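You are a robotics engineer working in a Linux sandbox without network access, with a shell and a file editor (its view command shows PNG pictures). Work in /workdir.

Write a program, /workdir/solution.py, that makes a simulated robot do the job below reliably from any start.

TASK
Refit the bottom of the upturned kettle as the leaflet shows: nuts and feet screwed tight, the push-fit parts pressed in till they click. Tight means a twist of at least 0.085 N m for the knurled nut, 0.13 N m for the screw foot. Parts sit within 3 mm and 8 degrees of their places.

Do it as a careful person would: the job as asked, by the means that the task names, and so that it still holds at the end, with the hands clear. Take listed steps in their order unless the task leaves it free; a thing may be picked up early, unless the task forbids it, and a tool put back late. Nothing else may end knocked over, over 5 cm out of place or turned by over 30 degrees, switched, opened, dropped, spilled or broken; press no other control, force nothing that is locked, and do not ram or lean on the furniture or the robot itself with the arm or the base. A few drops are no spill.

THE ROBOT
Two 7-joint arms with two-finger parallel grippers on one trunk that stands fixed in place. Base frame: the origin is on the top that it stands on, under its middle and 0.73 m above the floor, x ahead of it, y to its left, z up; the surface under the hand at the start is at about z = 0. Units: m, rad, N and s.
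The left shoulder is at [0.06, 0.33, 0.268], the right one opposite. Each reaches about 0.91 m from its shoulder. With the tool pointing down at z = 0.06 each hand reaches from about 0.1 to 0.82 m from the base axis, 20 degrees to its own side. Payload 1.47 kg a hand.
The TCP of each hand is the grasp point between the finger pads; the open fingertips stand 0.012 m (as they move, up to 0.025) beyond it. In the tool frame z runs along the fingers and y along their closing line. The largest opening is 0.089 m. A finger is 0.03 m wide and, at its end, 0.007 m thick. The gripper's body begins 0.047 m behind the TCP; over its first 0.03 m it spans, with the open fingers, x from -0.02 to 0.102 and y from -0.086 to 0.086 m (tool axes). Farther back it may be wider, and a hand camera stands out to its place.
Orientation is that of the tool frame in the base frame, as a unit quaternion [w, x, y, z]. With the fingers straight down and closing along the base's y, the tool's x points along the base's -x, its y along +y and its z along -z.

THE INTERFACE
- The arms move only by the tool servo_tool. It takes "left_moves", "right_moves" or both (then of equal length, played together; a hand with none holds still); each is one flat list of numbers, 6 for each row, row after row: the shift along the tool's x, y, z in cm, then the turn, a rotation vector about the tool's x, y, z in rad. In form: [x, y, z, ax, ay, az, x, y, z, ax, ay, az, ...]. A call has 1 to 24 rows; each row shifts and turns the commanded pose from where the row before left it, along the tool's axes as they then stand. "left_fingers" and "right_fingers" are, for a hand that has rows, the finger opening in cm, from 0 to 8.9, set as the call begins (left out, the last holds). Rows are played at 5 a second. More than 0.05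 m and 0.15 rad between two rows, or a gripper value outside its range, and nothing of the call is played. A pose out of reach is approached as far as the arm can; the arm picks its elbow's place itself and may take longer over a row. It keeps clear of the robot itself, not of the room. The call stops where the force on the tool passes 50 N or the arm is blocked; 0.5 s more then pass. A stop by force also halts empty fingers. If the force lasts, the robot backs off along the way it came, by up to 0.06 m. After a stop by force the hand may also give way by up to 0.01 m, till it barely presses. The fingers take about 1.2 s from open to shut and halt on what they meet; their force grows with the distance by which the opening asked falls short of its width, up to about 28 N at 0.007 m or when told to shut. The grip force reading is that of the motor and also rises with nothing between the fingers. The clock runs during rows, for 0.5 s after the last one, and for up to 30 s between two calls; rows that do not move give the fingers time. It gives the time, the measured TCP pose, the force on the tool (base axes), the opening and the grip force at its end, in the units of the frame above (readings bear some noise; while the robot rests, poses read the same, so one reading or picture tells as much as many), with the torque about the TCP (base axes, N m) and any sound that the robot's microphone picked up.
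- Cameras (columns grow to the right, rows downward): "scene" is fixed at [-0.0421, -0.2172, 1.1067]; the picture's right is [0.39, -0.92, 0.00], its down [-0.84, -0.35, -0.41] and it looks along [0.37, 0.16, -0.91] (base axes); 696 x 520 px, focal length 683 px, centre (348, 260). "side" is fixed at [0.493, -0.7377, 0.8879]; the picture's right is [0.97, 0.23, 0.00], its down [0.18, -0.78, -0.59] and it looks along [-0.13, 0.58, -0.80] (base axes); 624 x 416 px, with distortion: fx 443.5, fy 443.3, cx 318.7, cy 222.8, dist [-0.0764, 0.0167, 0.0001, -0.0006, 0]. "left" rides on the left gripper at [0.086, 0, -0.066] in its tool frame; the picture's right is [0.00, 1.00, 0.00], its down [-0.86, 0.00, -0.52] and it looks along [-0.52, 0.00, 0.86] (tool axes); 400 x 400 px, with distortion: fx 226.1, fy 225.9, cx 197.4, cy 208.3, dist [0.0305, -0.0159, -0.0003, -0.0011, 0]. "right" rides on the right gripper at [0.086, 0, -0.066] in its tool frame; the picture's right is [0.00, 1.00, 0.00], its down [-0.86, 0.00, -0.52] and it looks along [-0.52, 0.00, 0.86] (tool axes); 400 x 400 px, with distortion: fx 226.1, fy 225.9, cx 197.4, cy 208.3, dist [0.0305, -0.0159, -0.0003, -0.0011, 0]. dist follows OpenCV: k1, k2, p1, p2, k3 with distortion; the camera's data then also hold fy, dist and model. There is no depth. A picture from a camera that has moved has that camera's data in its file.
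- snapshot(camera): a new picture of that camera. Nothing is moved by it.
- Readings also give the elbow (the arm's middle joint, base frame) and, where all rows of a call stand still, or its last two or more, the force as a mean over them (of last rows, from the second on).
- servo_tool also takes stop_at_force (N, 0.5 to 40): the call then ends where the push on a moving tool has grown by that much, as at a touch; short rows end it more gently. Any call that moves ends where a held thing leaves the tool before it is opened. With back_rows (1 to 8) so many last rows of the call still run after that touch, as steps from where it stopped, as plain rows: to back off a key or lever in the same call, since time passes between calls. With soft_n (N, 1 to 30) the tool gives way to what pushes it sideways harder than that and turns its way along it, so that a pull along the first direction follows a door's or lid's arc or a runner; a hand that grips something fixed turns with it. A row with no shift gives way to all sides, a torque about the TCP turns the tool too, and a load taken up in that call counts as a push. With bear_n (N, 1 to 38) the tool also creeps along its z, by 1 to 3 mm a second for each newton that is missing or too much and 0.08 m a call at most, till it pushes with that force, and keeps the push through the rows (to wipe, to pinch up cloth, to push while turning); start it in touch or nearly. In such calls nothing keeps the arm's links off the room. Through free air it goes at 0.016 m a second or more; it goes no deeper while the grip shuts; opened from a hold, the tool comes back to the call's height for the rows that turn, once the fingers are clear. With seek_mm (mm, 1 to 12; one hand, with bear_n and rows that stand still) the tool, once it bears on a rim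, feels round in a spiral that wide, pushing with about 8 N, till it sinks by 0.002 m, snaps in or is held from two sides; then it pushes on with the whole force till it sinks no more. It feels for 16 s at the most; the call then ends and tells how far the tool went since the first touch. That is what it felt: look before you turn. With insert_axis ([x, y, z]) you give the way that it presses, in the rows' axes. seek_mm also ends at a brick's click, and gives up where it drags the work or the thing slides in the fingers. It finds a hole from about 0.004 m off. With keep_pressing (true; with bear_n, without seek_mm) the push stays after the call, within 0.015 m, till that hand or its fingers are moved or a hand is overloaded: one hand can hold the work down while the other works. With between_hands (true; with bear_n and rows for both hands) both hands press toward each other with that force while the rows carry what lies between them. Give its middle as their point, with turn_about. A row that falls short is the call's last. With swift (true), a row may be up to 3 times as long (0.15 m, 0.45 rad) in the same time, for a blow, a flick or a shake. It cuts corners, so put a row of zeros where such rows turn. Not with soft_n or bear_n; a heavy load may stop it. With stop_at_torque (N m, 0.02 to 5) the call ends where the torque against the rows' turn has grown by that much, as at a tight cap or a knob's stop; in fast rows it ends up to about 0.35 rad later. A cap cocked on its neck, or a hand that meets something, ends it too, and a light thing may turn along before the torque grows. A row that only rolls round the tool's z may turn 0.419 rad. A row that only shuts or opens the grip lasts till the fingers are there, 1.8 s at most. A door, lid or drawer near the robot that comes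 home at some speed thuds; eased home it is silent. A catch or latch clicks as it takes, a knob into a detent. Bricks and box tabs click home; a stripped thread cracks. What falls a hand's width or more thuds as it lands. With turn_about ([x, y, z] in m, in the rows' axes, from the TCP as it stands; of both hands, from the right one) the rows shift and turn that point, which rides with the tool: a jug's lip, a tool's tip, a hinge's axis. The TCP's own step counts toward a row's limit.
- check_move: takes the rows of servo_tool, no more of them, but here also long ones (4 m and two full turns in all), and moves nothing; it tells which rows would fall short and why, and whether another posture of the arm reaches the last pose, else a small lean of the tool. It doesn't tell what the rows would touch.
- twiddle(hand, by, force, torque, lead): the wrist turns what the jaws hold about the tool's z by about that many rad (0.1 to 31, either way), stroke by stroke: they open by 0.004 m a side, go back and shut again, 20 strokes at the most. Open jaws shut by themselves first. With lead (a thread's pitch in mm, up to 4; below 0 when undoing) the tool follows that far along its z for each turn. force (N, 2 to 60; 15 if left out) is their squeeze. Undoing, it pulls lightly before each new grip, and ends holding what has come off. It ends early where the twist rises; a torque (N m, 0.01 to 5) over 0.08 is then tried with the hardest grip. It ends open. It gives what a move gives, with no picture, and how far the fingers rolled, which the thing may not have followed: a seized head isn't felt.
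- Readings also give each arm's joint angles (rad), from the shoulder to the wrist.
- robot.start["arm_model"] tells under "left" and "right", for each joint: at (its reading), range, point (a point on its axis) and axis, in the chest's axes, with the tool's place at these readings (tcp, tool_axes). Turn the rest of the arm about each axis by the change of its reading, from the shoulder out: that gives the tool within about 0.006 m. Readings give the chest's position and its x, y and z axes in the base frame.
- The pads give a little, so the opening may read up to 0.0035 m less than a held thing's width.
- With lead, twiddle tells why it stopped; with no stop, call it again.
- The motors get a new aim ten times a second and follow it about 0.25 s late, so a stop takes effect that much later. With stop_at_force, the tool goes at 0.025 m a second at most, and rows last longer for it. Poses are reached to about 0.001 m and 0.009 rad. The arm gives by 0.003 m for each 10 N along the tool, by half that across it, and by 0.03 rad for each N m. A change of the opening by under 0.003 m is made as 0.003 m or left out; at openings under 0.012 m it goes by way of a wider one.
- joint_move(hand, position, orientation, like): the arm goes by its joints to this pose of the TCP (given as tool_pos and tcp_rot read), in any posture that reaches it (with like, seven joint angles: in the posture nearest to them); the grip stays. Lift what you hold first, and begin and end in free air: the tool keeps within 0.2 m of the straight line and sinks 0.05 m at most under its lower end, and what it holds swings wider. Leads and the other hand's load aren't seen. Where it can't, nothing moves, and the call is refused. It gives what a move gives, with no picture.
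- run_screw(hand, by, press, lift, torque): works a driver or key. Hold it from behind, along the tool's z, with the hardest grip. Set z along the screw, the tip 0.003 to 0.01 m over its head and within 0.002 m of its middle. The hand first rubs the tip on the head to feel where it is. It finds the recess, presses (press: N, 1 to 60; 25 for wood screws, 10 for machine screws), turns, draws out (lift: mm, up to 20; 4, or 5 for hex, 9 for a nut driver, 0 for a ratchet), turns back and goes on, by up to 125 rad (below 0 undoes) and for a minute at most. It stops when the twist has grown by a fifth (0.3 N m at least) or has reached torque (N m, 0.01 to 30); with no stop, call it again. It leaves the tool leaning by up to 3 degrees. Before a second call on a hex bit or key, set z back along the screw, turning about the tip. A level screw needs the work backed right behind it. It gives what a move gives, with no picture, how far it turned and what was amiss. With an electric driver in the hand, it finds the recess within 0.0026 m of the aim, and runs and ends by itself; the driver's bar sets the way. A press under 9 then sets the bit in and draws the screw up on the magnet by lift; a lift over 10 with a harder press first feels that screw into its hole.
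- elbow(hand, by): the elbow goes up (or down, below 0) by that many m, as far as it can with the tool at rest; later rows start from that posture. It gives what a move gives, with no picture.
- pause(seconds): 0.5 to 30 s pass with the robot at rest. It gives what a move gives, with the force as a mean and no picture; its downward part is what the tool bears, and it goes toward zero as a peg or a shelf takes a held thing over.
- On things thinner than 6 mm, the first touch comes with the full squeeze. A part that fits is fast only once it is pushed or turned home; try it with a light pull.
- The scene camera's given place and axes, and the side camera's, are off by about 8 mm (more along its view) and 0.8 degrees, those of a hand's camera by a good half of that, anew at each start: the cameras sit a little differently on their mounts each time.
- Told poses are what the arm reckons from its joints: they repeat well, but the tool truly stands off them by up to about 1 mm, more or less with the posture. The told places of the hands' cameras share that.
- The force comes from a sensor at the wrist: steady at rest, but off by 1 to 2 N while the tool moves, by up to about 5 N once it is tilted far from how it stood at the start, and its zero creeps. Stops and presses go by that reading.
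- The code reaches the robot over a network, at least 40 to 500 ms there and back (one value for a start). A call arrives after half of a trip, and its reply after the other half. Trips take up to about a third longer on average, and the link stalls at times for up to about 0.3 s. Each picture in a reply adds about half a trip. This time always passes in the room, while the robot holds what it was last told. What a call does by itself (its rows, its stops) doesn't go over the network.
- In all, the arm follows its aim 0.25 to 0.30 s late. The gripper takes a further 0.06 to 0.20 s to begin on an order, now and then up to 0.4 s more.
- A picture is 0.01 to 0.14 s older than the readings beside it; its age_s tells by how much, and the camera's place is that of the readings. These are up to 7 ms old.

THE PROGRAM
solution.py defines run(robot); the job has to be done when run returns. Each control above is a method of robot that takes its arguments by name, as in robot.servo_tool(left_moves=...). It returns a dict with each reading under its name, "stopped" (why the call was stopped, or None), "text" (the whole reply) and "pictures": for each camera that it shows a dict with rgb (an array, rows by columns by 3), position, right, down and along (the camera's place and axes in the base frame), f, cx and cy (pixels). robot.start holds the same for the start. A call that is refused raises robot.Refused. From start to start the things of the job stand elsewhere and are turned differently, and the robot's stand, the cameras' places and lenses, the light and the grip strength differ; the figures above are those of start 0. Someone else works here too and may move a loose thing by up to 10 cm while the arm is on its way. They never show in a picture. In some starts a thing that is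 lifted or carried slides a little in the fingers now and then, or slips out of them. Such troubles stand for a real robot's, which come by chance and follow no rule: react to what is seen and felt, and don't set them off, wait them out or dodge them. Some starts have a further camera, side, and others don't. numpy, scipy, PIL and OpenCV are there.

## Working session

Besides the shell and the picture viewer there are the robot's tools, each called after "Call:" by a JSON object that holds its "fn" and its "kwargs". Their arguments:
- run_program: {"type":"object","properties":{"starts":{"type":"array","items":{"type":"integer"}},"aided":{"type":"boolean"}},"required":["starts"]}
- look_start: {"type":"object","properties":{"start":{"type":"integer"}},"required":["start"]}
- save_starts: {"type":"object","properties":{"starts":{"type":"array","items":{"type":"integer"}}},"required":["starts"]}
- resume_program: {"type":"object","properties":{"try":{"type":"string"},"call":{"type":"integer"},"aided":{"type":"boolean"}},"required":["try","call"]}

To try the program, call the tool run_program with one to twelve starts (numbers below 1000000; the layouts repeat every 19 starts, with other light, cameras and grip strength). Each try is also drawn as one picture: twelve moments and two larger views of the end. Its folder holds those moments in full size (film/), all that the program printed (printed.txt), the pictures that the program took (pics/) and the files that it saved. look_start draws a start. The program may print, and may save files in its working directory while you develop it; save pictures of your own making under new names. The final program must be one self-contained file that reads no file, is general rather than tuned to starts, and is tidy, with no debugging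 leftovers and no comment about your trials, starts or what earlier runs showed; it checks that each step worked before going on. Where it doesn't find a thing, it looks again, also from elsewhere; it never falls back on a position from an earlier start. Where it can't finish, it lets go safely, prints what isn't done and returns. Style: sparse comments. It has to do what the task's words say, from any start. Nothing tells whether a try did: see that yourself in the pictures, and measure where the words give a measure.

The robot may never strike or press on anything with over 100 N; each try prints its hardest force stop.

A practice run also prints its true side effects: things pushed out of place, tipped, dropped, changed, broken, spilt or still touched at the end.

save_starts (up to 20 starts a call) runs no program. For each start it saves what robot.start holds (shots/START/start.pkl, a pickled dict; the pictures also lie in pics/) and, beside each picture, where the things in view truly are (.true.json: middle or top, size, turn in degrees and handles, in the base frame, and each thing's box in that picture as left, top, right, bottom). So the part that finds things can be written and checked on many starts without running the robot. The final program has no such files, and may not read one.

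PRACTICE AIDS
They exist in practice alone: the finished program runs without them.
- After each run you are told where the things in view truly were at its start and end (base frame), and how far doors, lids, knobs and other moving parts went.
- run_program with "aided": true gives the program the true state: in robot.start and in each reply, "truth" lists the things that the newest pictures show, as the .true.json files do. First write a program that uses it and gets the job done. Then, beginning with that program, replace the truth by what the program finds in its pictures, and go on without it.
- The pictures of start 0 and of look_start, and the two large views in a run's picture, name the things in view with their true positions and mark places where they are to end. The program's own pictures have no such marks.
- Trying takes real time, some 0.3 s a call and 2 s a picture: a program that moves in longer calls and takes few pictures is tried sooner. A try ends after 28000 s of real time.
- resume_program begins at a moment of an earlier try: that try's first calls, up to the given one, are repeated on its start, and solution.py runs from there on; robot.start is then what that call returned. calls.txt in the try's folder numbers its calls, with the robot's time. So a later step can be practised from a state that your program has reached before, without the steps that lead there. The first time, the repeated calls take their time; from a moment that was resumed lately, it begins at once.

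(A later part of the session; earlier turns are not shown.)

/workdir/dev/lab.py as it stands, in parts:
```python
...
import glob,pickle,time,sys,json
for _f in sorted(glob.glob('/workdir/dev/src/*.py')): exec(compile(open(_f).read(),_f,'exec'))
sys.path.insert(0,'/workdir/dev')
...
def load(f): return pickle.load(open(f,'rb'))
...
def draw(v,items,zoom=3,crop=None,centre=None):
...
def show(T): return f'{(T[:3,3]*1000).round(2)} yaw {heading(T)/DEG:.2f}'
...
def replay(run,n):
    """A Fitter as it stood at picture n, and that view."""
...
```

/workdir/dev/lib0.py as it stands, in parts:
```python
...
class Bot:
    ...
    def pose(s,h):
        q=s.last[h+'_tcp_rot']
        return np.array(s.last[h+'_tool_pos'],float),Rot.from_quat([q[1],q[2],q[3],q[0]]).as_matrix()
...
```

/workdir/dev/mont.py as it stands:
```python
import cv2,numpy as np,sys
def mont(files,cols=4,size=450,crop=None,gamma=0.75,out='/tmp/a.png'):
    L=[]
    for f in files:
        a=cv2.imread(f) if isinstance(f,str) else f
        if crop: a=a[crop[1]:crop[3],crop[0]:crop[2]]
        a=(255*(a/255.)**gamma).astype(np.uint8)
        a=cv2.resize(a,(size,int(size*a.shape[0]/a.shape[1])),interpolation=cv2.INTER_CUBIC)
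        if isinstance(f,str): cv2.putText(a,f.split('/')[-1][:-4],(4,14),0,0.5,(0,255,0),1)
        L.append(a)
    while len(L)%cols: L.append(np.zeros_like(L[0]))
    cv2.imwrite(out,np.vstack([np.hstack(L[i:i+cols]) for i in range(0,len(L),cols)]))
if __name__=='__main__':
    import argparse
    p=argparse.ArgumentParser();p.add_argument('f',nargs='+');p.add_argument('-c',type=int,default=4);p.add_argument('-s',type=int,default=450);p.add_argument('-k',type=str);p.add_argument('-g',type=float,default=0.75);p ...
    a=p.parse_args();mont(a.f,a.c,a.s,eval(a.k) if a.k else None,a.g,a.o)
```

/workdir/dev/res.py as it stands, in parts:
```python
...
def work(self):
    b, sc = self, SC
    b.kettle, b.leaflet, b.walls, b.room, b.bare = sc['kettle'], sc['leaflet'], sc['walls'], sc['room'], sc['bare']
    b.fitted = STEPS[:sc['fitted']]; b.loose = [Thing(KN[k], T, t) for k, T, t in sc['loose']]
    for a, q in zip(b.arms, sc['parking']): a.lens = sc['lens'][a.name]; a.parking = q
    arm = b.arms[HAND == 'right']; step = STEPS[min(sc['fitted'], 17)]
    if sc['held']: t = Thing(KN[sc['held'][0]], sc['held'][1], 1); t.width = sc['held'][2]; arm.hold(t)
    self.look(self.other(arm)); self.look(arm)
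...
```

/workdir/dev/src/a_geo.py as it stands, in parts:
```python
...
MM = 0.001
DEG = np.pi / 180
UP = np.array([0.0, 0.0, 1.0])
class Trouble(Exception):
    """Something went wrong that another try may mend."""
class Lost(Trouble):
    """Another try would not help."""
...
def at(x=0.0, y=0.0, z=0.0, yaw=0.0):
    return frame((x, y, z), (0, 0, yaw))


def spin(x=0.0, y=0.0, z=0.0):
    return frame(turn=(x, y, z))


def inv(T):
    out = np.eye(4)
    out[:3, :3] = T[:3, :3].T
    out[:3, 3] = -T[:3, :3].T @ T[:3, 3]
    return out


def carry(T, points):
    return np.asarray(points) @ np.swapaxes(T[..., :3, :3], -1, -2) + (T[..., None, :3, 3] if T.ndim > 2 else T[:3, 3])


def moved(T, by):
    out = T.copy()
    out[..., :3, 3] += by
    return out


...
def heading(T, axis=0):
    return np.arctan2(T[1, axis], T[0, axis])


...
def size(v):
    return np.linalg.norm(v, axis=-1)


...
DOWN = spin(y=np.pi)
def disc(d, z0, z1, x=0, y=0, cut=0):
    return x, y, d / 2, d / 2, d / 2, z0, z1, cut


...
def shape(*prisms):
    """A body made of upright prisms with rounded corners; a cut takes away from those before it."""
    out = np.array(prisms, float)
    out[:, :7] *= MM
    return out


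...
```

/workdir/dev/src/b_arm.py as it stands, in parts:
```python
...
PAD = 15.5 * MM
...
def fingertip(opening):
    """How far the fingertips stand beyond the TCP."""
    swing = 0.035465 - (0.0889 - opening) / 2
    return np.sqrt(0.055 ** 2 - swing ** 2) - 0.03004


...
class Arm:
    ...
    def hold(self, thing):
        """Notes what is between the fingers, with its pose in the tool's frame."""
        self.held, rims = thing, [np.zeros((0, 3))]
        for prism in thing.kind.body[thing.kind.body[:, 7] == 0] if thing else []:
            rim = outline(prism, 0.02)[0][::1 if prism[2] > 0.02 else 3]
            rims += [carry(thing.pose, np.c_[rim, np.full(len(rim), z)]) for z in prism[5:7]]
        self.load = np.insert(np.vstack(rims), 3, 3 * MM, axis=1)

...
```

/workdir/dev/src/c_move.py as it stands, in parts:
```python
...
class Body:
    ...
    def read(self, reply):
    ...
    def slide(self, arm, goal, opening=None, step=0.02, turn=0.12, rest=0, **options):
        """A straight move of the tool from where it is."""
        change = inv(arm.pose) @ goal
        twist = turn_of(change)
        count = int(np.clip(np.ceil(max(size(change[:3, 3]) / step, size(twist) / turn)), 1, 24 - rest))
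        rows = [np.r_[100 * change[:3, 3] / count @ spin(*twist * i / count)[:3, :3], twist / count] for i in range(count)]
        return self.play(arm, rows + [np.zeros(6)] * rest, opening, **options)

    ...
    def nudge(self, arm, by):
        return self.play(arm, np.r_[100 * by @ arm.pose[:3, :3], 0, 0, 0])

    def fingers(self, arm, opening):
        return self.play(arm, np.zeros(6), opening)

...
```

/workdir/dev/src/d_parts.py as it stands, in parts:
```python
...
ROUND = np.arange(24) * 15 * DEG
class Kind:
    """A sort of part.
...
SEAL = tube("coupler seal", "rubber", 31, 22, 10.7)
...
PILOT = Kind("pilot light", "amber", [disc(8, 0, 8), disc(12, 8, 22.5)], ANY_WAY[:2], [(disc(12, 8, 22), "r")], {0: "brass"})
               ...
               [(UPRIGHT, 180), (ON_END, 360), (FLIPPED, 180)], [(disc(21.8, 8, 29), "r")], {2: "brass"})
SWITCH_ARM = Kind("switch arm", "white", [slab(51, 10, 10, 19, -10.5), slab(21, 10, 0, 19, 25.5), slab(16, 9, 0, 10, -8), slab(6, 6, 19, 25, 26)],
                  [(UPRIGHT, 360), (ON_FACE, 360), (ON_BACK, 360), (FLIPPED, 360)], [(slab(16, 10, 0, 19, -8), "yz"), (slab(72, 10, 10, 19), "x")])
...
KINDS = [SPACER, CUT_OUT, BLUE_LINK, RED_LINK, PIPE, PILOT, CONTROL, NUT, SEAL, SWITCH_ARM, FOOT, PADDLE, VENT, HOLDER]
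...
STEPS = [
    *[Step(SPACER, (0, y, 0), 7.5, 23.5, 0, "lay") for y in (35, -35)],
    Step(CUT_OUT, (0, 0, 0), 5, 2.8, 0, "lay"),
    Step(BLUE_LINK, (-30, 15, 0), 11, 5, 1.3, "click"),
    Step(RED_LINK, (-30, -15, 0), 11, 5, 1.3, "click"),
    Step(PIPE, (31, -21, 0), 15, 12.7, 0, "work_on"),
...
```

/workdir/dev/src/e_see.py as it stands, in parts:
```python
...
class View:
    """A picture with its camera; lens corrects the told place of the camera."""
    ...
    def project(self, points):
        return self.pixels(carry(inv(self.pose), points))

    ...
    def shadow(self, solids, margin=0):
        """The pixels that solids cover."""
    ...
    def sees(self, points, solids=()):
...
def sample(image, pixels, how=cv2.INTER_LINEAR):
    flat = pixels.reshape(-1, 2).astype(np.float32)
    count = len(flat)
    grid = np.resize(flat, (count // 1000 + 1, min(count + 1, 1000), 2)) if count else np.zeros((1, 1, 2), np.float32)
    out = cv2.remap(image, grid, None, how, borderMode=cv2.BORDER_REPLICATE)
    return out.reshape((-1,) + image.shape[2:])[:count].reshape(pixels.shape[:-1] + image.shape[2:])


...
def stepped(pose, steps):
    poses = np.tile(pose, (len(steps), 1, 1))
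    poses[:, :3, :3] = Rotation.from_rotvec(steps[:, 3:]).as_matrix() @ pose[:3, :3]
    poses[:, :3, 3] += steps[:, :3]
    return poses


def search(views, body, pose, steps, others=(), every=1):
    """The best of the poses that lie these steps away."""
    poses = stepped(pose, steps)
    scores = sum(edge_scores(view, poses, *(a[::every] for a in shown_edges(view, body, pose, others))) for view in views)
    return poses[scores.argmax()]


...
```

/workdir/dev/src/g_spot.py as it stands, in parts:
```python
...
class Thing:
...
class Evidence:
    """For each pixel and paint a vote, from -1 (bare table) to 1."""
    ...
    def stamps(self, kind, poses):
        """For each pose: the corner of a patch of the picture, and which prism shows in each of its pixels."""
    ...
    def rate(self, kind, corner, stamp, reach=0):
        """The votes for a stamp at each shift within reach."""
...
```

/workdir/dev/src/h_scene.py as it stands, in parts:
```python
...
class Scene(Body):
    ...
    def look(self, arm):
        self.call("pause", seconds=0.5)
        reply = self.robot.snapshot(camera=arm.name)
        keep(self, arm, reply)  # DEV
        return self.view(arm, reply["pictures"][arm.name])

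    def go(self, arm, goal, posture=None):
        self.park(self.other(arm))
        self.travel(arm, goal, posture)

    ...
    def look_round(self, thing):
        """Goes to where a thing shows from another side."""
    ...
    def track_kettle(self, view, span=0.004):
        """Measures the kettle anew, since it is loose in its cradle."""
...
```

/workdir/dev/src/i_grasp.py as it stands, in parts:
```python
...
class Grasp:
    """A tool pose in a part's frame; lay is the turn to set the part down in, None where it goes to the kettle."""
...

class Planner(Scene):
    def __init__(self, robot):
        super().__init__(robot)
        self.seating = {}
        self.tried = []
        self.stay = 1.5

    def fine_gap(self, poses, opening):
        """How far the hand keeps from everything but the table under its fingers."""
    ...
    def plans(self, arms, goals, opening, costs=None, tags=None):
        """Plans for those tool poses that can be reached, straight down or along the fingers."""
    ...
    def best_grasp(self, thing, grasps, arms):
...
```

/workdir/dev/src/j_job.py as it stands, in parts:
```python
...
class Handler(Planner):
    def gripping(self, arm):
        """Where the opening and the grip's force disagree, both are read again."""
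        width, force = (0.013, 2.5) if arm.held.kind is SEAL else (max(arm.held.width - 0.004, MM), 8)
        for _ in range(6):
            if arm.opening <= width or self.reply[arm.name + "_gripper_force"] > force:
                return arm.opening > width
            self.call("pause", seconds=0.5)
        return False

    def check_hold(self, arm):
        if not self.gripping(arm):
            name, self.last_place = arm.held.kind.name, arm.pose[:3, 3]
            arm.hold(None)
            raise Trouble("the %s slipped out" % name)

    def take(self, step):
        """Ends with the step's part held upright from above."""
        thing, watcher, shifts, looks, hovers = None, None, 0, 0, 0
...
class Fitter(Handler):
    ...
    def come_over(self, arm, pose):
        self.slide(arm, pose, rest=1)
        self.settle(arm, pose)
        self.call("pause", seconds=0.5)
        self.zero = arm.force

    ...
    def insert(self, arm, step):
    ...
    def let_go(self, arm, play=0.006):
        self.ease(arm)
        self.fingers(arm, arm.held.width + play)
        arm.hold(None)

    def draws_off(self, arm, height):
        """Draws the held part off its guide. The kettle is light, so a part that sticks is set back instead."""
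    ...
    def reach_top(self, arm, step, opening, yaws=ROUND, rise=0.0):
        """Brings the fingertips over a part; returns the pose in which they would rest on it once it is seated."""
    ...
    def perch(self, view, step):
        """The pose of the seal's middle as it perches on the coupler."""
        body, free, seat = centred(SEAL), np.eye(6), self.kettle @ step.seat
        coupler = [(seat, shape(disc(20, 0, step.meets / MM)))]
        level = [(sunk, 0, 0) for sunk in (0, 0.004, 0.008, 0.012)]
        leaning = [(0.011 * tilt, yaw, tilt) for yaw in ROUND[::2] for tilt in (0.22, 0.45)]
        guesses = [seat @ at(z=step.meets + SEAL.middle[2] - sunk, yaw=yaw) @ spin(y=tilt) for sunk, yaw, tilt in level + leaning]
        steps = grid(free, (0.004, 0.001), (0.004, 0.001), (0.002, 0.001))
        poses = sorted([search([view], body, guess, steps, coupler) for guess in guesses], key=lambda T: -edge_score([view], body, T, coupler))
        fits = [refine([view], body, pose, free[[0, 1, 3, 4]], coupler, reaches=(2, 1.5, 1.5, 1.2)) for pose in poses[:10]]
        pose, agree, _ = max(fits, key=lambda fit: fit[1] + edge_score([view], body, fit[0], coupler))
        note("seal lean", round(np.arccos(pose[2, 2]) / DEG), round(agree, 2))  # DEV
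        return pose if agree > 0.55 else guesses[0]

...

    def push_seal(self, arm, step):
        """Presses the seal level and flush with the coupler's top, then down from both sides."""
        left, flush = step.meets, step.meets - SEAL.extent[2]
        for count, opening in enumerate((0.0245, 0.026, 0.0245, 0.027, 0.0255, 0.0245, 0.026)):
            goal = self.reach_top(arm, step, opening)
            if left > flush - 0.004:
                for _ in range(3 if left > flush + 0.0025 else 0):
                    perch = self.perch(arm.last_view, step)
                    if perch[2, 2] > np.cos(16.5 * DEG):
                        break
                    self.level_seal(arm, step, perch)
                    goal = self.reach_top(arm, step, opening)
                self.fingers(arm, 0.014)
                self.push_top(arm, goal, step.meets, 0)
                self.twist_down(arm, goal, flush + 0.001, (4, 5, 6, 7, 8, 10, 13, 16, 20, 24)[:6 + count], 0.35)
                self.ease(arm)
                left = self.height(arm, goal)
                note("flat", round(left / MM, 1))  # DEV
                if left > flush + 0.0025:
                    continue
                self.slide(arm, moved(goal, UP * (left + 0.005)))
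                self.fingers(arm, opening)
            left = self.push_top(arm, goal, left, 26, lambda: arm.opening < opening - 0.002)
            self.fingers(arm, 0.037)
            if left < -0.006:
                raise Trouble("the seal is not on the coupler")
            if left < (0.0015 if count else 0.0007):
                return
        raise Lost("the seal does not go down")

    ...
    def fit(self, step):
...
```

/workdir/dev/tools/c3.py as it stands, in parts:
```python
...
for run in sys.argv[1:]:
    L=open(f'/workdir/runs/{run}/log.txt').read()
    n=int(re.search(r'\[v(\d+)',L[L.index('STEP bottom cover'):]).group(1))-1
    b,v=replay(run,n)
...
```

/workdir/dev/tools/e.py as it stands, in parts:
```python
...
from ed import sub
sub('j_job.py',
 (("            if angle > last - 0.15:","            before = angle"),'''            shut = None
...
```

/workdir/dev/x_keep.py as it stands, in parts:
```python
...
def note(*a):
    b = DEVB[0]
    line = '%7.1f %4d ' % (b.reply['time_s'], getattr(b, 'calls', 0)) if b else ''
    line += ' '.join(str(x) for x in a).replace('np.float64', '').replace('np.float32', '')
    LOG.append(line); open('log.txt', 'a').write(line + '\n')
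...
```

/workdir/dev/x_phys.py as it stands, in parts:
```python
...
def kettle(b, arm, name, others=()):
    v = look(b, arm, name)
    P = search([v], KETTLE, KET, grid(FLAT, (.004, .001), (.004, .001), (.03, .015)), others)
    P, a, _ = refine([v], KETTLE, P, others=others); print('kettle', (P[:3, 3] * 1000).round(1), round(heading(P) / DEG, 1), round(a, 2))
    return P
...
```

```bash
cd /workdir && python3 - <<'E'
import sys; sys.path.insert(0,'dev'); from ed import sub
sub('j_job.py',
('''    def push_seal(self, arm, step):
''','''    def rubber(self, view):
        """Evidence whose votes are for the seal's colour over the kettle; the fitted parts may hide it or look like it."""
        evidence = Evidence(view, ~view.shadow(view.screens, 2))
        parts, pilot = (view.shadow([(self.kettle @ step.seat, step.kind.pinches[0][0]) for step in self.fitted if step.kind in kinds])
                        for kinds in (KINDS, [PILOT]))
        shows = (evidence.votes["rubber"] > 0.06) & view.shadow([(self.kettle, shape(disc(147, -12, 35)))])
        evidence.votes["rubber"] = np.float32(np.where(shows, 1 - 0.9 * pilot, 0.7 * parts - 1) * evidence.clear)
        return evidence

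    def check_seal(self, view, step):
        """Looks for a ring round the coupler; a seal that has fallen off is fetched."""
        votes, seat = self.rubber(view).votes["rubber"], self.kettle @ step.seat
        for height in np.arange(0.008, step.meets + 0.008, 0.002):
            ring = carry(seat, np.c_[0.0135 * np.cos(ROUND), 0.0135 * np.sin(ROUND), np.full(len(ROUND), height)])
            ring = ring[view.sees(ring, [(seat, COUPLER)])]
            if (sample(votes, view.project(ring)) > 0).sum() > 0.62 * len(ring):
                return
        seal = Thing(SEAL, seat, 1)
        for _ in range(3):
            view = self.look(self.look_round(seal))
            self.track_kettle(view)
            seal.evidence.append(self.rubber(view))
        seal.pose, self.last_place = self.fallen_seal(seal.evidence), seal.middle
        note("fallen", seal.pose is not None and ((seal.middle / MM).round(1), seal.pose[:3, 2].round(2)))  # DEV
        if seal.pose is not None:
            if size((seal.middle - seat[:3, 3])[:2]) < 0.009:
                return self.reach_top(view.arm, step, 0.0245)
            self.fetch_seal(view.arm, seal.pose)
        raise Trouble("the seal fell off the coupler")

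    def fallen_seal(self, evidences):
        """The pose on the kettle that best covers the seal's colour in all the pictures, if there is one."""
        cells = carry(self.kettle, np.mgrid[-64:65:4, -64:65:4, 4:50:4].reshape(3, -1).T * MM)
        near = np.min([sample(cv2.GaussianBlur(np.maximum(one.votes["rubber"], 0), (0, 0), 12), one.view.project(cells)) for one in evidences], 0)
        if near.max() < 0.15:
            return None
        poses = np.array([at(*cells[near.argmax()], yaw) @ spin(x=tilt) for yaw in ROUND for tilt in ROUND[:7]])
        for spread in 0.75 ** np.arange(10):
            votes = [[one.rate(SEAL, *stamp)[0, 0] for stamp in one.stamps(SEAL, poses @ at(*-SEAL.middle))] for one in evidences]
            best = poses[np.argsort(-np.sum(votes, 0))[:8]]
            poses = np.vstack([best] + [stepped(pose, self.random.normal(0, spread, (20, 6)) * np.repeat((0.004, 0.25), 3)) for pose in best])
        x, y, z = best[0, :3, 2] * np.sign(best[0, 2, 2])
        return at(*best[0, :3, 3], np.arctan2(x, -y)) @ spin(x=np.arccos(min(z, 1))) @ at(*-SEAL.middle)

    def fetch_seal(self, arm, pose):
        middle, width = at(*carry(pose, SEAL.middle), heading(pose)), SEAL.extent[0]
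        yaws = ROUND[np.abs(np.sin(ROUND)) * pose[2, 1] < 0.27]
        choices = np.array(list(itertools.product(yaws, (0, 0.007, -0.007), (0.005, 0.002, -0.001 * (pose[2, 2] > 0.9)))))
        goals = [middle @ at(yaw=yaw) @ at(aside, 0, fingertip(width) - deep) @ DOWN for yaw, aside, deep in choices]
        costs = 8 * np.abs(np.sin(choices[:, 0])) * pose[2, 1] + 100 * np.abs(choices[:, 1]) - 600 * choices[:, 2]
        plan = min(self.plans([arm], goals, width + 0.006, costs), key=lambda plan: plan.cost, default=None)
        if plan is None:
            raise Lost("the seal has fallen where the fingers do not fit")
        note("fetch", choices[plan.tag].round(3), round(plan.cost, 2))  # DEV
        self.fingers(arm, plan.opening)
        self.go(arm, plan.hover, plan.posture)
        self.come_over(arm, moved(plan.goal, UP * 0.025))
        self.slide(arm, plan.goal, step=0.005, stop_at_force=4)
        self.fingers(arm, 0.021)
        held = Thing(SEAL, inv(arm.pose) @ pose, 1)
        held.width = width
        arm.hold(held)
        note("fetched", ((arm.pose - plan.goal)[:3, 3] / MM).round(1), round(arm.opening / MM, 1), self.reply[arm.name + "_gripper_force"])  # DEV
        if not self.draws_off(arm, 0.005):
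            self.let_go(arm)
            raise Lost("the seal is wedged beside the coupler")
        self.slide(arm, plan.hover)

    def push_seal(self, arm, step):
'''),
('''        coupler = [(seat, shape(disc(20, 0, step.meets / MM)))]
''','''        coupler = [(seat, COUPLER)]
'''),
('''        arm.hold(None)
        self.push_seal(arm, step)
''','''        arm.hold(None)
        self.push_seal(arm, step)
        self.slide(arm, moved(arm.pose, UP * 0.05))
        self.check_seal(self.look(arm), step)
'''))
sub('d_parts.py',('''SWITCH_ARM = Kind(''','''COUPLER = shape(disc(20, 0, 25.3))
SWITCH_ARM = Kind('''))
E
sed -n '/def push_seal/,/^$/p' dev/src/j_job.py
```

```text
    def push_seal(self, arm, step):
        """Presses the seal level and flush with the coupler's top, then down from both sides."""
        left, flush = step.meets, step.meets - SEAL.extent[2]
        for count, opening in enumerate((0.0245, 0.026, 0.0245, 0.027, 0.0255, 0.0245, 0.026)):
            goal = self.reach_top(arm, step, opening)
            if left > flush - 0.004:
                for _ in range(3 if left > flush + 0.0025 else 0):
                    perch = self.perch(arm.last_view, step)
                    if perch[2, 2] > np.cos(16.5 * DEG):
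                        break
                    self.level_seal(arm, step, perch)
                    goal = self.reach_top(arm, step, opening)
                self.fingers(arm, 0.014)
                self.push_top(arm, goal, step.meets, 0)
                self.twist_down(arm, goal, flush + 0.001, (4, 5, 6, 7, 8, 10, 13, 16, 20, 24)[:6 + count], 0.35)
                self.ease(arm)
                left = self.height(arm, goal)
                note("flat", round(left / MM, 1))  # DEV
                if left > flush + 0.0025:
                    continue
                self.slide(arm, moved(goal, UP * (left + 0.005)))
                self.fingers(arm, opening)
            left = self.push_top(arm, goal, left, 26, lambda: arm.opening < opening - 0.002)
            self.fingers(arm, 0.037)
            if left < -0.006:
                raise Trouble("the seal is not on the coupler")
            if left < (0.0015 if count else 0.0007):
                return
        raise Lost("the seal does not go down")
```

```bash
cd /workdir && python3 - <<'E'
import sys; sys.path.insert(0,'dev'); from ed import sub
sub('j_job.py',
('''        """Looks for a ring round the coupler; a seal that has fallen off is fetched."""
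        votes, seat = self.rubber(view).votes["rubber"], self.kettle @ step.seat
''','''        """Tells whether a ring shows round the coupler. If not, the hand looks round, and fetches a seal that has fallen off."""
        seat = self.kettle @ step.seat
        seal = Thing(SEAL, seat, 1)
        seal.evidence = [self.rubber(view)]
'''),
('''            if (sample(votes, view.project(ring)) > 0).sum() > 0.62 * len(ring):
                return
        seal = Thing(SEAL, seat, 1)
        for _ in range(3):
''','''            if (sample(seal.evidence[0].votes["rubber"], view.project(ring)) > 0).sum() > 0.62 * len(ring):
                return True
        for _ in range(3):
'''),
('''                return self.reach_top(view.arm, step, 0.0245)
''','''                return False
'''),
('''    def push_seal(self, arm, step):
''','''    def over_seal(self, arm, step, opening):
        goal = self.reach_top(arm, step, opening)
        return goal if self.check_seal(arm.last_view, step) else self.reach_top(arm, step, opening)

    def push_seal(self, arm, step):
'''),
('''            goal = self.reach_top(arm, step, opening)
            if left > flush - 0.004:''','''            goal = self.over_seal(arm, step, opening)
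            if left > flush - 0.004:'''),
('''                    goal = self.reach_top(arm, step, opening)
                self.fingers(arm, 0.014)''','''                    goal = self.over_seal(arm, step, opening)
                self.fingers(arm, 0.014)'''))
E
cat > /tmp/u7.py <<'E'
import sys; sys.path.insert(0,'/workdir/dev')
from lab import *
b,v=replay('066_start164',85); b.fitted=STEPS[:10]
def v183(n):
    p=json.load(open(f'/workdir/runs/068_start183/pics/{n}_right.json')); p['rgb']=cv2.imread(f'/workdir/runs/068_start183/pics/{n}_right.png')[...,::-1]
    v=View(p); v.held=[]; return v
class Stop(Exception): pass
def lr(t): raise Stop
b.look_round=lr
ev=[];ims=[]
for n in 943,984,1009,1088:
    v=v183(n); b.track_kettle(v,0.012); print(show(b.kettle))
    try: print(b.check_seal(v,STEPS[10]))
    except Stop: print('not on')
    ev.append(b.rubber(v))
t=time.time(); P=b.fallen_seal(ev[2:]); print(time.time()-t,carry(P,SEAL.middle),P[:3,:3])
for e in ev: ims.append(np.vstack([draw(e.view,[(P,SEAL.body)],zoom=2,crop=170),cv2.resize(cv2.cvtColor(np.uint8((e.votes['rubber']+1)*127),cv2.COLOR_GRAY2BGR),(340,340))]))
cv2.imwrite('/tmp/u7.png',np.hstack(ims))
E
python3 /tmp/u7.py
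```

```text
[457.48 -63.52 154.7 ] yaw -90.70
not on
[460.41 -64.3  154.7 ] yaw -90.62
not on
[460.35 -63.8  154.7 ] yaw -90.53
not on
[450.19 -65.46 154.7 ] yaw -89.94
not on
1.5269722938537598 [ 0.474 -0.057  0.182] [[-0.18  -0.104  0.978]
 [ 0.984 -0.019  0.179]
 [ 0.     0.994  0.106]]
```

View /tmp/u7.png

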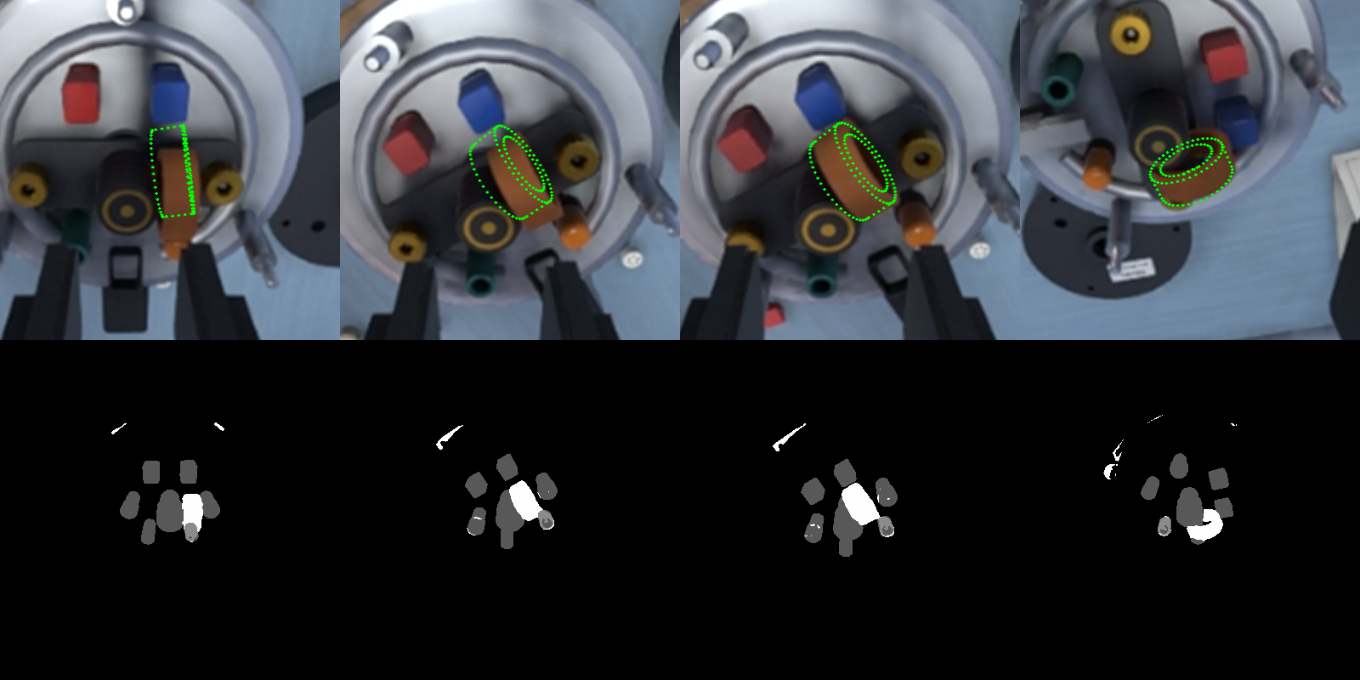

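```bash
cd /workdir && python3 dev/res.py 066_start164 84 '
offs = [(0, 7), (0, -9), (9, 0), (-10, 0), (7, 7), (-8, -8)]
real = Fitter.slip_over
def off_centre(self, arm, step, goal):
    if offs:
        o = offs.pop(0); note("OFFSET", o)
        self.nudge(arm, UP * 0.002)
        self.nudge(arm, self.kettle[:3, :2] @ o * MM)
    real(self, arm, step, goal)
Fitter.slip_over = off_centre
try:
    self.insert(arm, step); return
except Lost: raise
except Trouble as t: note("TROUBLE", t)
for k in range(2):
    try:
        self.fit(step); return
    except Lost: raise
    except Trouble as t: note("GAVE UP", t)
'
```

```text
[' 1277.8  857 [v084 right real 1359 cpu 95]\n']
```

Call:
{"fn": "resume_program", "kwargs": {"try": "066_start164", "call": 857, "aided": true}}

```text
start 164: the program ran to its end; ended at 1307 s after 22 calls; force stops 0; side effects: none; picture: runs/069_start164/film.png
truly, at the start (base frame, m): thermal cut-out middle [0.315, -0.139, 0.007], turned -117.0 degrees; kettle control middle [0.508, 0.161, 0.015], turned 108.0 degrees; ceramic spacer middle [0.334, -0.197, 0.007], turned -112.0 degrees; ceramic spacer middle [0.655, -0.045, 0.007], turned -161.0 degrees; steam pipe middle [0.527, 0.226, 0.013], turned 148.0 degrees; coupler seal middle [0.506, -0.307, 0.006], turned -95.0 degrees; bottom cover middle [0.632, -0.155, 0.022], turned -92.0 degrees; knurled nut middle [0.474, 0.041, 0.006], turned -73.0 degrees; knurled nut middle [0.211, -0.055, 0.006], turned -60.0 degrees; red link middle [0.172, -0.184, 0.006], turned -133.0 degrees; blue link middle [0.273, 0.054, 0.006], turned -58.0 degrees; pilot light middle [0.384, 0.053, 0.006], turned -69.0 degrees; switch arm middle [0.435, 0.275, 0.005], turned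 -57.0 degrees; switch paddle middle [0.296, -0.233, 0.006], turned 171.0 degrees; screw foot middle [0.252, -0.316, 0.007], turned 10.0 degrees; screw foot middle [0.285, -0.03, 0.007], turned -112.0 degrees
truly, at the end (base frame, m): thermal cut-out middle [0.457, -0.07, 0.161], turned -118.0 degrees; kettle control middle [0.456, -0.07, 0.182], turned 88.0 degrees; ceramic spacer middle [0.491, -0.071, 0.161], turned -132.0 degrees; ceramic spacer middle [0.421, -0.069, 0.161], turned -102.0 degrees; steam pipe middle [0.435, -0.1, 0.167], turned 117.0 degrees; coupler seal middle [0.52, -0.36, 0.006], turned -31.0 degrees; bottom cover middle [0.632, -0.155, 0.022], turned -92.0 degrees; knurled nut middle [0.421, -0.069, 0.177], turned -178.0 degrees; knurled nut middle [0.491, -0.07, 0.177], turned -57.0 degrees; red link middle [0.442, -0.039, 0.166], turned -91.0 degrees; blue link middle [0.472, -0.04, 0.166], turned -91.0 degrees; pilot light middle [0.477, -0.101, 0.166], turned -9.0 degrees; switch arm middle [0.435, 0.275, 0.005], turned -57.0 degrees; switch paddle middle [0.296, -0.233, 0.006], turned 171.0 degrees; screw foot middle [0.252, -0.316, 0.007], turned 10.0 degrees; screw foot middle [0.285, -0.03, 0.007], turned -112.0 degrees
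Stopped: matmul: Input operand 1 does not have enough dimensions (has 0, gufunc core with signature (n?,k),(k,m?)->(n?,m?) requires 1)
Tightened to (N m): nothing
Not done: coupler seal, switch arm, bottom cover, screw foot, screw foot, screw foot, switch paddle, vent cap
sim 1307 real 1056 cpu 4 seeks 0
```

```bash
cd /workdir && sed -i "s/t.width = sc\['held'\]\[2\]; arm.hold(t)/t.width = sc['held'][2]; t.shown = t.pose; arm.hold(t)/" dev/res.py && cat > /tmp/drop.txt <<'E'
offs = OFFS
real = Fitter.slip_over
def off_centre(self, arm, step, goal):
    if offs:
        o = offs.pop(0); note("OFFSET", o)
        self.nudge(arm, UP * 0.002)
        self.nudge(arm, self.kettle[:3, :2] @ o * MM)
    real(self, arm, step, goal)
Fitter.slip_over = off_centre
try:
    self.insert(arm, step); return
except Lost: raise
except Trouble as t: note("TROUBLE", t)
for k in range(2):
    try:
        self.fit(step); return
    except Lost: raise
    except Trouble as t: note("GAVE UP", t)
E
python3 dev/res.py 066_start164 84 "$(sed 's/OFFS/[(0, 7), (0, -9), (9, 0), (-10, 0), (7, 7), (-8, -8)]/' /tmp/drop.txt)"
```

```text
[' 1277.8  857 [v084 right real 1359 cpu 95]\n']
```

Call:
{"fn": "resume_program", "kwargs": {"try": "066_start164", "call": 857, "aided": true}}

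```text
start 164: the program ran to its end; ended at 1929 s after 348 calls; force stops 0; side effects: none; picture: runs/070_start164/film.png
truly, at the start (base frame, m): thermal cut-out middle [0.315, -0.139, 0.007], turned -117.0 degrees; kettle control middle [0.508, 0.161, 0.015], turned 108.0 degrees; ceramic spacer middle [0.334, -0.197, 0.007], turned -112.0 degrees; ceramic spacer middle [0.655, -0.045, 0.007], turned -161.0 degrees; steam pipe middle [0.527, 0.226, 0.013], turned 148.0 degrees; coupler seal middle [0.506, -0.307, 0.006], turned -95.0 degrees; bottom cover middle [0.632, -0.155, 0.022], turned -92.0 degrees; knurled nut middle [0.474, 0.041, 0.006], turned -73.0 degrees; knurled nut middle [0.211, -0.055, 0.006], turned -60.0 degrees; red link middle [0.172, -0.184, 0.006], turned -133.0 degrees; blue link middle [0.273, 0.054, 0.006], turned -58.0 degrees; pilot light middle [0.384, 0.053, 0.006], turned -69.0 degrees; switch arm middle [0.435, 0.275, 0.005], turned -57.0 degrees; switch paddle middle [0.296, -0.233, 0.006], turned 171.0 degrees; screw foot middle [0.252, -0.316, 0.007], turned 10.0 degrees; screw foot middle [0.285, -0.03, 0.007], turned -112.0 degrees
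truly, at the end (base frame, m): thermal cut-out middle [0.457, -0.07, 0.161], turned -118.0 degrees; kettle control middle [0.456, -0.07, 0.182], turned 88.0 degrees; ceramic spacer middle [0.421, -0.069, 0.161], turned -102.0 degrees; steam pipe middle [0.435, -0.1, 0.167], turned 117.0 degrees; coupler seal middle [0.493, -0.073, 0.177], turned 160.0 degrees; bottom cover middle [0.632, -0.155, 0.022], turned -92.0 degrees; knurled nut middle [0.421, -0.069, 0.177], turned -178.0 degrees; knurled nut middle [0.491, -0.07, 0.177], turned -57.0 degrees; red link middle [0.442, -0.039, 0.166], turned -91.0 degrees; blue link middle [0.472, -0.04, 0.166], turned -91.0 degrees; pilot light middle [0.477, -0.101, 0.166], turned -9.0 degrees; switch arm middle [0.435, 0.275, 0.005], turned -57.0 degrees; switch paddle middle [0.296, -0.233, 0.006], turned 171.0 degrees; screw foot middle [0.252, -0.316, 0.007], turned 10.0 degrees; screw foot middle [0.285, -0.03, 0.007], turned -112.0 degrees; screw foot middle [0.221, -0.208, 0.007], turned 147.0 degrees
Stopped: no coupler seal is to be seen
Tightened to (N m): nothing
Not done: coupler seal, switch arm, bottom cover, screw foot, screw foot, screw foot, switch paddle, vent cap
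sim 1929 real 412 cpu 91 seeks 0
```

```bash
cd /workdir && cat > /tmp/u8.py <<'E'
import sys; sys.path.insert(0,'/workdir/dev')
from lab import *
import re
run=sys.argv[1]; L=open(f'/workdir/runs/{run}/log.txt').read().split('\n'); ims=[]
for i,l in enumerate(L):
    if re.search('OFFSET|fallen|fetch|TROUBLE|put |pick|seal lean|HEARD|top pressed|draw',l): print(l[:150])
    if 'fallen' in l:
        ns=[int(n) for n in re.findall(r'\[v(\d+)','\n'.join(L[:i]))][-4:]; ev=[]
        for n in ns:
            b,v=replay(run,n); b.track_kettle(v); ev.append(b.rubber(v))
        print('      TRUE',[(t['centre'],t['tilt'],t['yaw']) for t in v.truth if t['name']=='coupler seal'])
        P=b.fallen_seal(ev)
        ims.append(np.hstack([draw(e.view,[(P,SEAL.body)] if P is not None else [],zoom=2,crop=150,centre=e.view.project(b.kettle[:3,3]+UP*.02)) for e in ev]))
cv2.imwrite('/tmp/u8.png',np.uint8(255*(np.vstack(ims[-5:])/255)**.7))
E
python3 /tmp/u8.py 070_start164
```

```text
 1306.6   26 TROUBLE no good view of the coupler sealTraceback (most recent call last):
  File "/tmp/u8.py", line 14, in <module>
    cv2.imwrite('/tmp/u8.png',np.uint8(255*(np.vstack(ims[-5:])/255)**.7))
                                            ~~~~~~~~~^^^^^^^^^^
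    return _nx.concatenate(arrs, 0, dtype=dtype, casting=casting)
           ~~~~~~~~~~~~~~~^^^^^^^^^^^^^^^^^^^^^^^^^^^^^^^^^^^^^^^
ValueError: need at least one array to concatenate
```

View /tmp/u8.png

```text
The path /tmp/u8.png does not exist. Please provide a valid path.
```

```bash
cd /workdir && python3 - <<'E'
import sys; sys.path.insert(0,'dev'); from ed import sub
sub('j_job.py',('''        seal = Thing(SEAL, seat, 1)
''','''        seal = Thing(SEAL, moved(seat, UP * step.meets), 1)
'''))
E
sed -i 's/offs = OFFS/offs = LIST/' /tmp/drop.txt
python3 dev/res.py 066_start164 84 "$(sed 's/LIST/[(0, 7), (0, -9), (9, 0), (-10, 0), (7, 7), (-8, -8)]/' /tmp/drop.txt)"
```

```text
[' 1277.8  857 [v084 right real 1359 cpu 95]\n']
```

Call:
{"fn": "resume_program", "kwargs": {"try": "066_start164", "call": 857, "aided": true}}

```text
start 164: the program ran to its end; ended at 1533 s after 174 calls; force stops 0; side effects: none; picture: runs/071_start164/film.png
truly, at the start (base frame, m): thermal cut-out middle [0.315, -0.139, 0.007], turned -117.0 degrees; kettle control middle [0.508, 0.161, 0.015], turned 108.0 degrees; ceramic spacer middle [0.334, -0.197, 0.007], turned -112.0 degrees; ceramic spacer middle [0.655, -0.045, 0.007], turned -161.0 degrees; steam pipe middle [0.527, 0.226, 0.013], turned 148.0 degrees; coupler seal middle [0.506, -0.307, 0.006], turned -95.0 degrees; bottom cover middle [0.632, -0.155, 0.022], turned -92.0 degrees; knurled nut middle [0.474, 0.041, 0.006], turned -73.0 degrees; knurled nut middle [0.211, -0.055, 0.006], turned -60.0 degrees; red link middle [0.172, -0.184, 0.006], turned -133.0 degrees; blue link middle [0.273, 0.054, 0.006], turned -58.0 degrees; pilot light middle [0.384, 0.053, 0.006], turned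 -69.0 degrees; switch arm middle [0.435, 0.275, 0.005], turned -57.0 degrees; switch paddle middle [0.296, -0.233, 0.006], turned 171.0 degrees; screw foot middle [0.252, -0.316, 0.007], turned 10.0 degrees; screw foot middle [0.285, -0.03, 0.007], turned -112.0 degrees
truly, at the end (base frame, m): thermal cut-out middle [0.457, -0.07, 0.161], turned -118.0 degrees; kettle control middle [0.456, -0.07, 0.182], turned 88.0 degrees; ceramic spacer middle [0.421, -0.069, 0.161], turned -102.0 degrees; steam pipe middle [0.435, -0.1, 0.167], turned 117.0 degrees; coupler seal middle [0.455, -0.106, 0.164], turned -100.0 degrees; bottom cover middle [0.632, -0.155, 0.022], turned -92.0 degrees; knurled nut middle [0.421, -0.069, 0.177], turned -178.0 degrees; knurled nut middle [0.491, -0.07, 0.177], turned -57.0 degrees; red link middle [0.442, -0.039, 0.166], turned -91.0 degrees; blue link middle [0.472, -0.04, 0.166], turned -91.0 degrees; pilot light middle [0.477, -0.101, 0.166], turned -9.0 degrees; switch arm middle [0.435, 0.275, 0.005], turned -57.0 degrees; switch paddle middle [0.296, -0.233, 0.006], turned 171.0 degrees; screw foot middle [0.252, -0.316, 0.007], turned 10.0 degrees; screw foot middle [0.285, -0.03, 0.007], turned -112.0 degrees; screw foot middle [0.221, -0.208, 0.007], turned 147.0 degrees
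Setback: the seal fell off the coupler
Stopped: the seal has fallen where the fingers do not fit
Tightened to (N m): nothing
Not done: coupler seal, switch arm, bottom cover, screw foot, screw foot, screw foot, switch paddle, vent cap
sim 1532 real 211 cpu 35 seeks 0
```

```bash
cd /workdir && python3 /tmp/u8.py 071_start164
```

```text
 1295.8   16 OFFSET (0, 7)
 1325.9   39 fallen (array([494.3, -68.4, 179.4]), array([ 0.1 , -0.01,  1.  ]))
      TRUE [([0.494, -0.068, 0.177], 173, 166.0)]
 1325.9   39 fetch [1.047 0.    0.005] -0.63
 1338.8   45 fetched [-0.7  0.5 -0.3] 31.4 25.4
 1340.6   46 draw 4 [-0.1  0.1 -0.2]
 1342.5   47 draw 9 [-0.2 -0.3 -0.3]
 1344.5   48 draw 14 [-0.3 -0.1 -0.1]
 1345.6   49 TROUBLE the seal fell off the coupler
 1352.3   53 put [ 520.  -360.     5.4] drop 2.1 lean 5 1.19
 1375.6   69 pick width 21.5 of 31.0 off [-0.18  0.01 -0.33]
 1393.9   82 OFFSET (0, -9)
 1424.1  105 fallen (array([419.2, -65.5, 178.4]), array([-0.06,  0.05,  1.  ]))
      TRUE [([0.419, -0.065, 0.177], 7, 67.0)]
 1424.1  105 fetch [6.021e+00 0.000e+00 5.000e-03] -0.67
 1440.2  111 fetched [-0.1 -0.2  0.2] 31.4 26.8
 1442.0  112 draw 4 [ 0.  -0.4 -0.1]
 1443.9  113 draw 9 [ 0.1 -0.2 -0.2]
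 1445.9  114 draw 14 [ 0.1 -0.2 -0.2]
 1447.0  115 TROUBLE the seal fell off the coupler
 1454.0  119 put [220.  100.    5.4] drop 0.7 lean 4 1.11
 1478.8  137 pick width 19.5 of 31.0 off [-0.22 -0.32 -0.63]
 1495.5  150 OFFSET (9, 0)
 1525.9  173 fallen (array([ 455. , -106.5,  165.7]), array([0.04, 0.26, 0.97]))
      TRUE [([0.455, -0.106, 0.164], 164, -100.0)]
```

View /tmp/u8.png

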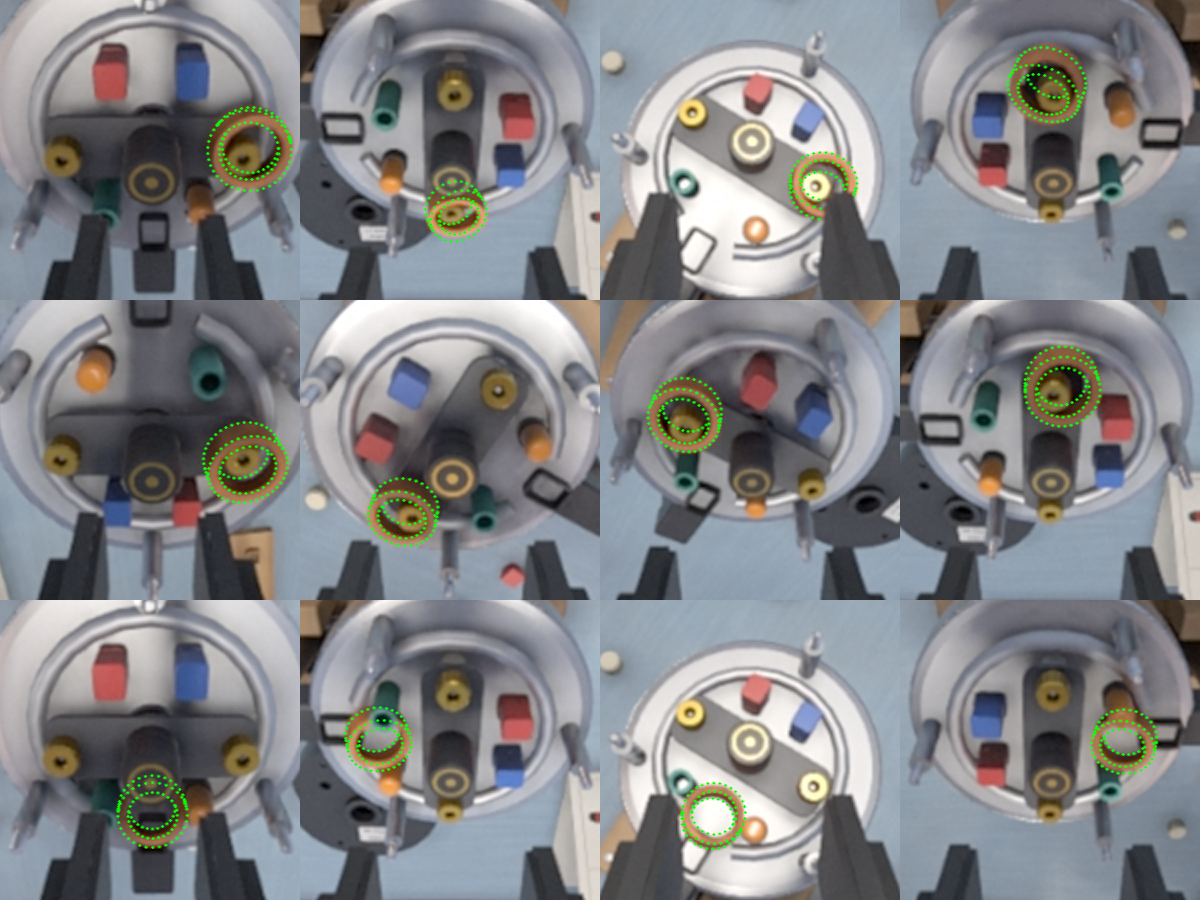

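```bash
cd /workdir && sed -n '/^def fingertip/,/^class Arm/p' dev/src/b_arm.py; grep -n "PAD =" dev/src/*.py
```

```text
def fingertip(opening):
    """How far the fingertips stand beyond the TCP."""
    swing = 0.035465 - (0.0889 - opening) / 2
    return np.sqrt(0.055 ** 2 - swing ** 2) - 0.03004


def finger_balls(opening, fine=True):
    tip, gap = fingertip(opening) / MM, opening / 2 / MM
    if fine:
        rows = [(x, gap + y, tip - z, 1) for x in np.linspace(-14.5, 14.5, 7)
                for y, z in ((1, 1), (6, 1), (1, 6), (6, 6), (1, 12), (13, 12), (1, 19), (13, 19), (13, 27), (13, 36))]
    else:
        rows = [(x, gap + y, tip - z, r) for x in (-9, 9) for y, z, r in ((4, 6, 9), (7, 20, 11), (7, 36, 11))]
    return np.array([(x, s * y, z, r) for s in (-1, 1) for x, y, z, r in rows]) * MM


def palm_balls(opening):
    gap = opening / 2 / MM
    rows = [(0, s * y, z, r) for s in (-1, 1) for y, z, r in ((gap + 12, -28, 19), (gap * 0.7 + 33, -46, 22), (gap * 0.8 + 30, -66, 22))]
    rows += [(x, y, z, 17) for x in (-17, 17) for y in (-34, 0, 34) for z in (-63, -95, -130)]
    rows += [(93, 0, -80, 20), (70, 0, -99, 12), (48, 0, -114, 12), (0, 0, -150, 45)]
    rows += [(-46, y, z, 15) for y in (-10, 10) for z in (-93, -108)]
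    return np.array(rows) * MM


class Arm:
dev/src/b_arm.py:6:PAD = 15.5 * MM
```

```bash
cd /workdir && python3 - <<'E'
import sys,re; sys.path.insert(0,'dev'); from ed import sub
s=open('dev/src/j_job.py').read()
a=s.index('    def fetch_seal'); b=s.index('        note("fetched"')
s=s[:a]+'''    def fetch_seal(self, arm, seal):
        self.loose.append(seal)
        plan = self.best_grasp(seal, ring_grasps(seal.pose), [arm])
        self.loose.remove(seal)
        if plan is None:
            raise Lost("the seal has fallen where the fingers do not fit")
        note("fetch", plan.tag.width, "lean", round(np.arccos(min(1, -plan.goal[2, 2])) / DEG), round(plan.cost, 2), round(plan.tag.cost, 2))  # DEV
        self.fingers(arm, plan.opening)
        self.go(arm, plan.hover, plan.posture)
        self.come_over(arm, moved(plan.goal, plan.way * 0.025))
        self.slide(arm, plan.goal, step=0.005, stop_at_force=4)
        self.fingers(arm, plan.tag.width - 0.01)
        held = Thing(SEAL, inv(arm.pose) @ seal.pose, 1)
        held.width = plan.tag.width
        arm.hold(held)
'''+s[b:]
open('dev/src/j_job.py','w').write(s)
sub('j_job.py',('self.fetch_seal(view.arm, seal.pose)','self.fetch_seal(view.arm, seal)'),
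('''if arm.held.kind is SEAL else (max(''','''if arm.held.kind is SEAL and arm.held.width > 0.02 else (max('''))
sub('i_grasp.py',('''class Planner(Scene):''','''def ring_grasps(pose):
    """Grasps on the seal where it has fallen among the parts: across it, or on its wall with the pads' corners."""
    for angle in ROUND:
        radius = np.array([np.cos(angle), np.sin(angle), 0])
        x, y, slope = pose[:3, :3] @ radius
        middle, wall = (at(*carry(pose, point), np.arctan2(-x, y)) for point in (SEAL.middle, 0.0133 * radius + 0.01 * UP))
        if abs(slope) < 0.27:
            for aside, deep in itertools.product((0, 0.007, -0.007), (0.005, 0.002)):
                yield Grasp(inv(pose) @ middle @ at(aside, 0, fingertip(0.031) - deep) @ DOWN, 0.031, 8 * abs(slope) + 100 * abs(aside) - 600 * deep)
        if abs(slope) < 0.5:
            for lean, half in itertools.product((40, -40), (0, np.pi)):
                corner = at(np.sign(lean) * (0.004 - PAD), 0, fingertip(0.005) - 0.004, half)
                yield Grasp(inv(pose) @ wall @ spin(y=lean * DEG) @ corner @ DOWN, 0.005, 4 + 4 * abs(slope))


class Planner(Scene):'''))
E
cat > /tmp/u9.py <<'E'
import sys; sys.path.insert(0,'/workdir/dev')
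from lab import *
import re
run=sys.argv[1]; L=open(f'/workdir/runs/{run}/log.txt').read().split('\n')
def pl(b,arm,P):
    s=Thing(SEAL,P,1); b.loose.append(s); t=time.time(); p=b.best_grasp(s,ring_grasps(P),[arm]); b.loose.remove(s)
    print((carry(inv(b.kettle),s.middle)/MM).round(),p and (p.tag.width,round(p.tag.cost,2),round(p.cost,2),p.opening,p.goal[:3,1],p.goal[:3,2],p.way),round(time.time()-t,1))
for i,l in enumerate(L):
    if 'fallen' in l:
        ns=[int(n) for n in re.findall(r'\[v(\d+)','\n'.join(L[:i]))][-4:]; ev=[]
        for n in ns:
            b,v=replay(run,n); b.track_kettle(v); ev.append(b.rubber(v))
        pl(b,v.arm,b.fallen_seal(ev))
for c in (0,20,33.2),(-10,21,32),(8,-19,33),(0,17,33.2): pl(b,v.arm,b.kettle@at(*np.multiply(c,MM))@spin(x=np.pi/2)@at(*-SEAL.middle))
pl(b,v.arm,b.kettle@at(-.028,0,.023))
E
python3 /tmp/u9.py 071_start164
```

```text
[-3. 38. 24.] (0.031, np.float64(-2.2), np.float64(-0.26), 0.043, array([-0.626, -0.78 ,  0.   ]), array([-0.,  0., -1.]), array([0., 0., 1.])) 0.2
[ -4. -37.  23.] (0.031, np.float64(-2.51), np.float64(-0.34), 0.043, array([ 0.234, -0.972, -0.   ]), array([-0., -0., -1.]), array([0., 0., 1.])) 0.2
[36. -0. 11.] None 0.1
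[ 0. 20. 33.] (0.031, np.float64(-3.0), np.float64(-2.53), 0.043, array([-0.034, -0.999,  0.   ]), array([-0.,  0., -1.]), array([0., 0., 1.])) 0.1
[-10.  21.  32.] (0.031, np.float64(-2.3), np.float64(-1.53), 0.043, array([-0.034, -0.999,  0.   ]), array([-0.,  0., -1.]), array([0., 0., 1.])) 0.2
[  8. -19.  33.] (0.031, np.float64(-3.0), np.float64(-1.54), 0.043, array([-0.034, -0.999,  0.   ]), array([-0.,  0., -1.]), array([0., 0., 1.])) 0.1
[ 0. 17. 33.] (0.031, np.float64(-3.0), np.float64(-2.53), 0.043, array([-0.034, -0.999,  0.   ]), array([-0.,  0., -1.]), array([0., 0., 1.])) 0.1
[-28.   0.  28.] (0.031, np.float64(-3.0), np.float64(-1.03), 0.043, array([ 0.999, -0.034,  0.   ]), array([-0., -0., -1.]), array([0., 0., 1.])) 0.4
```

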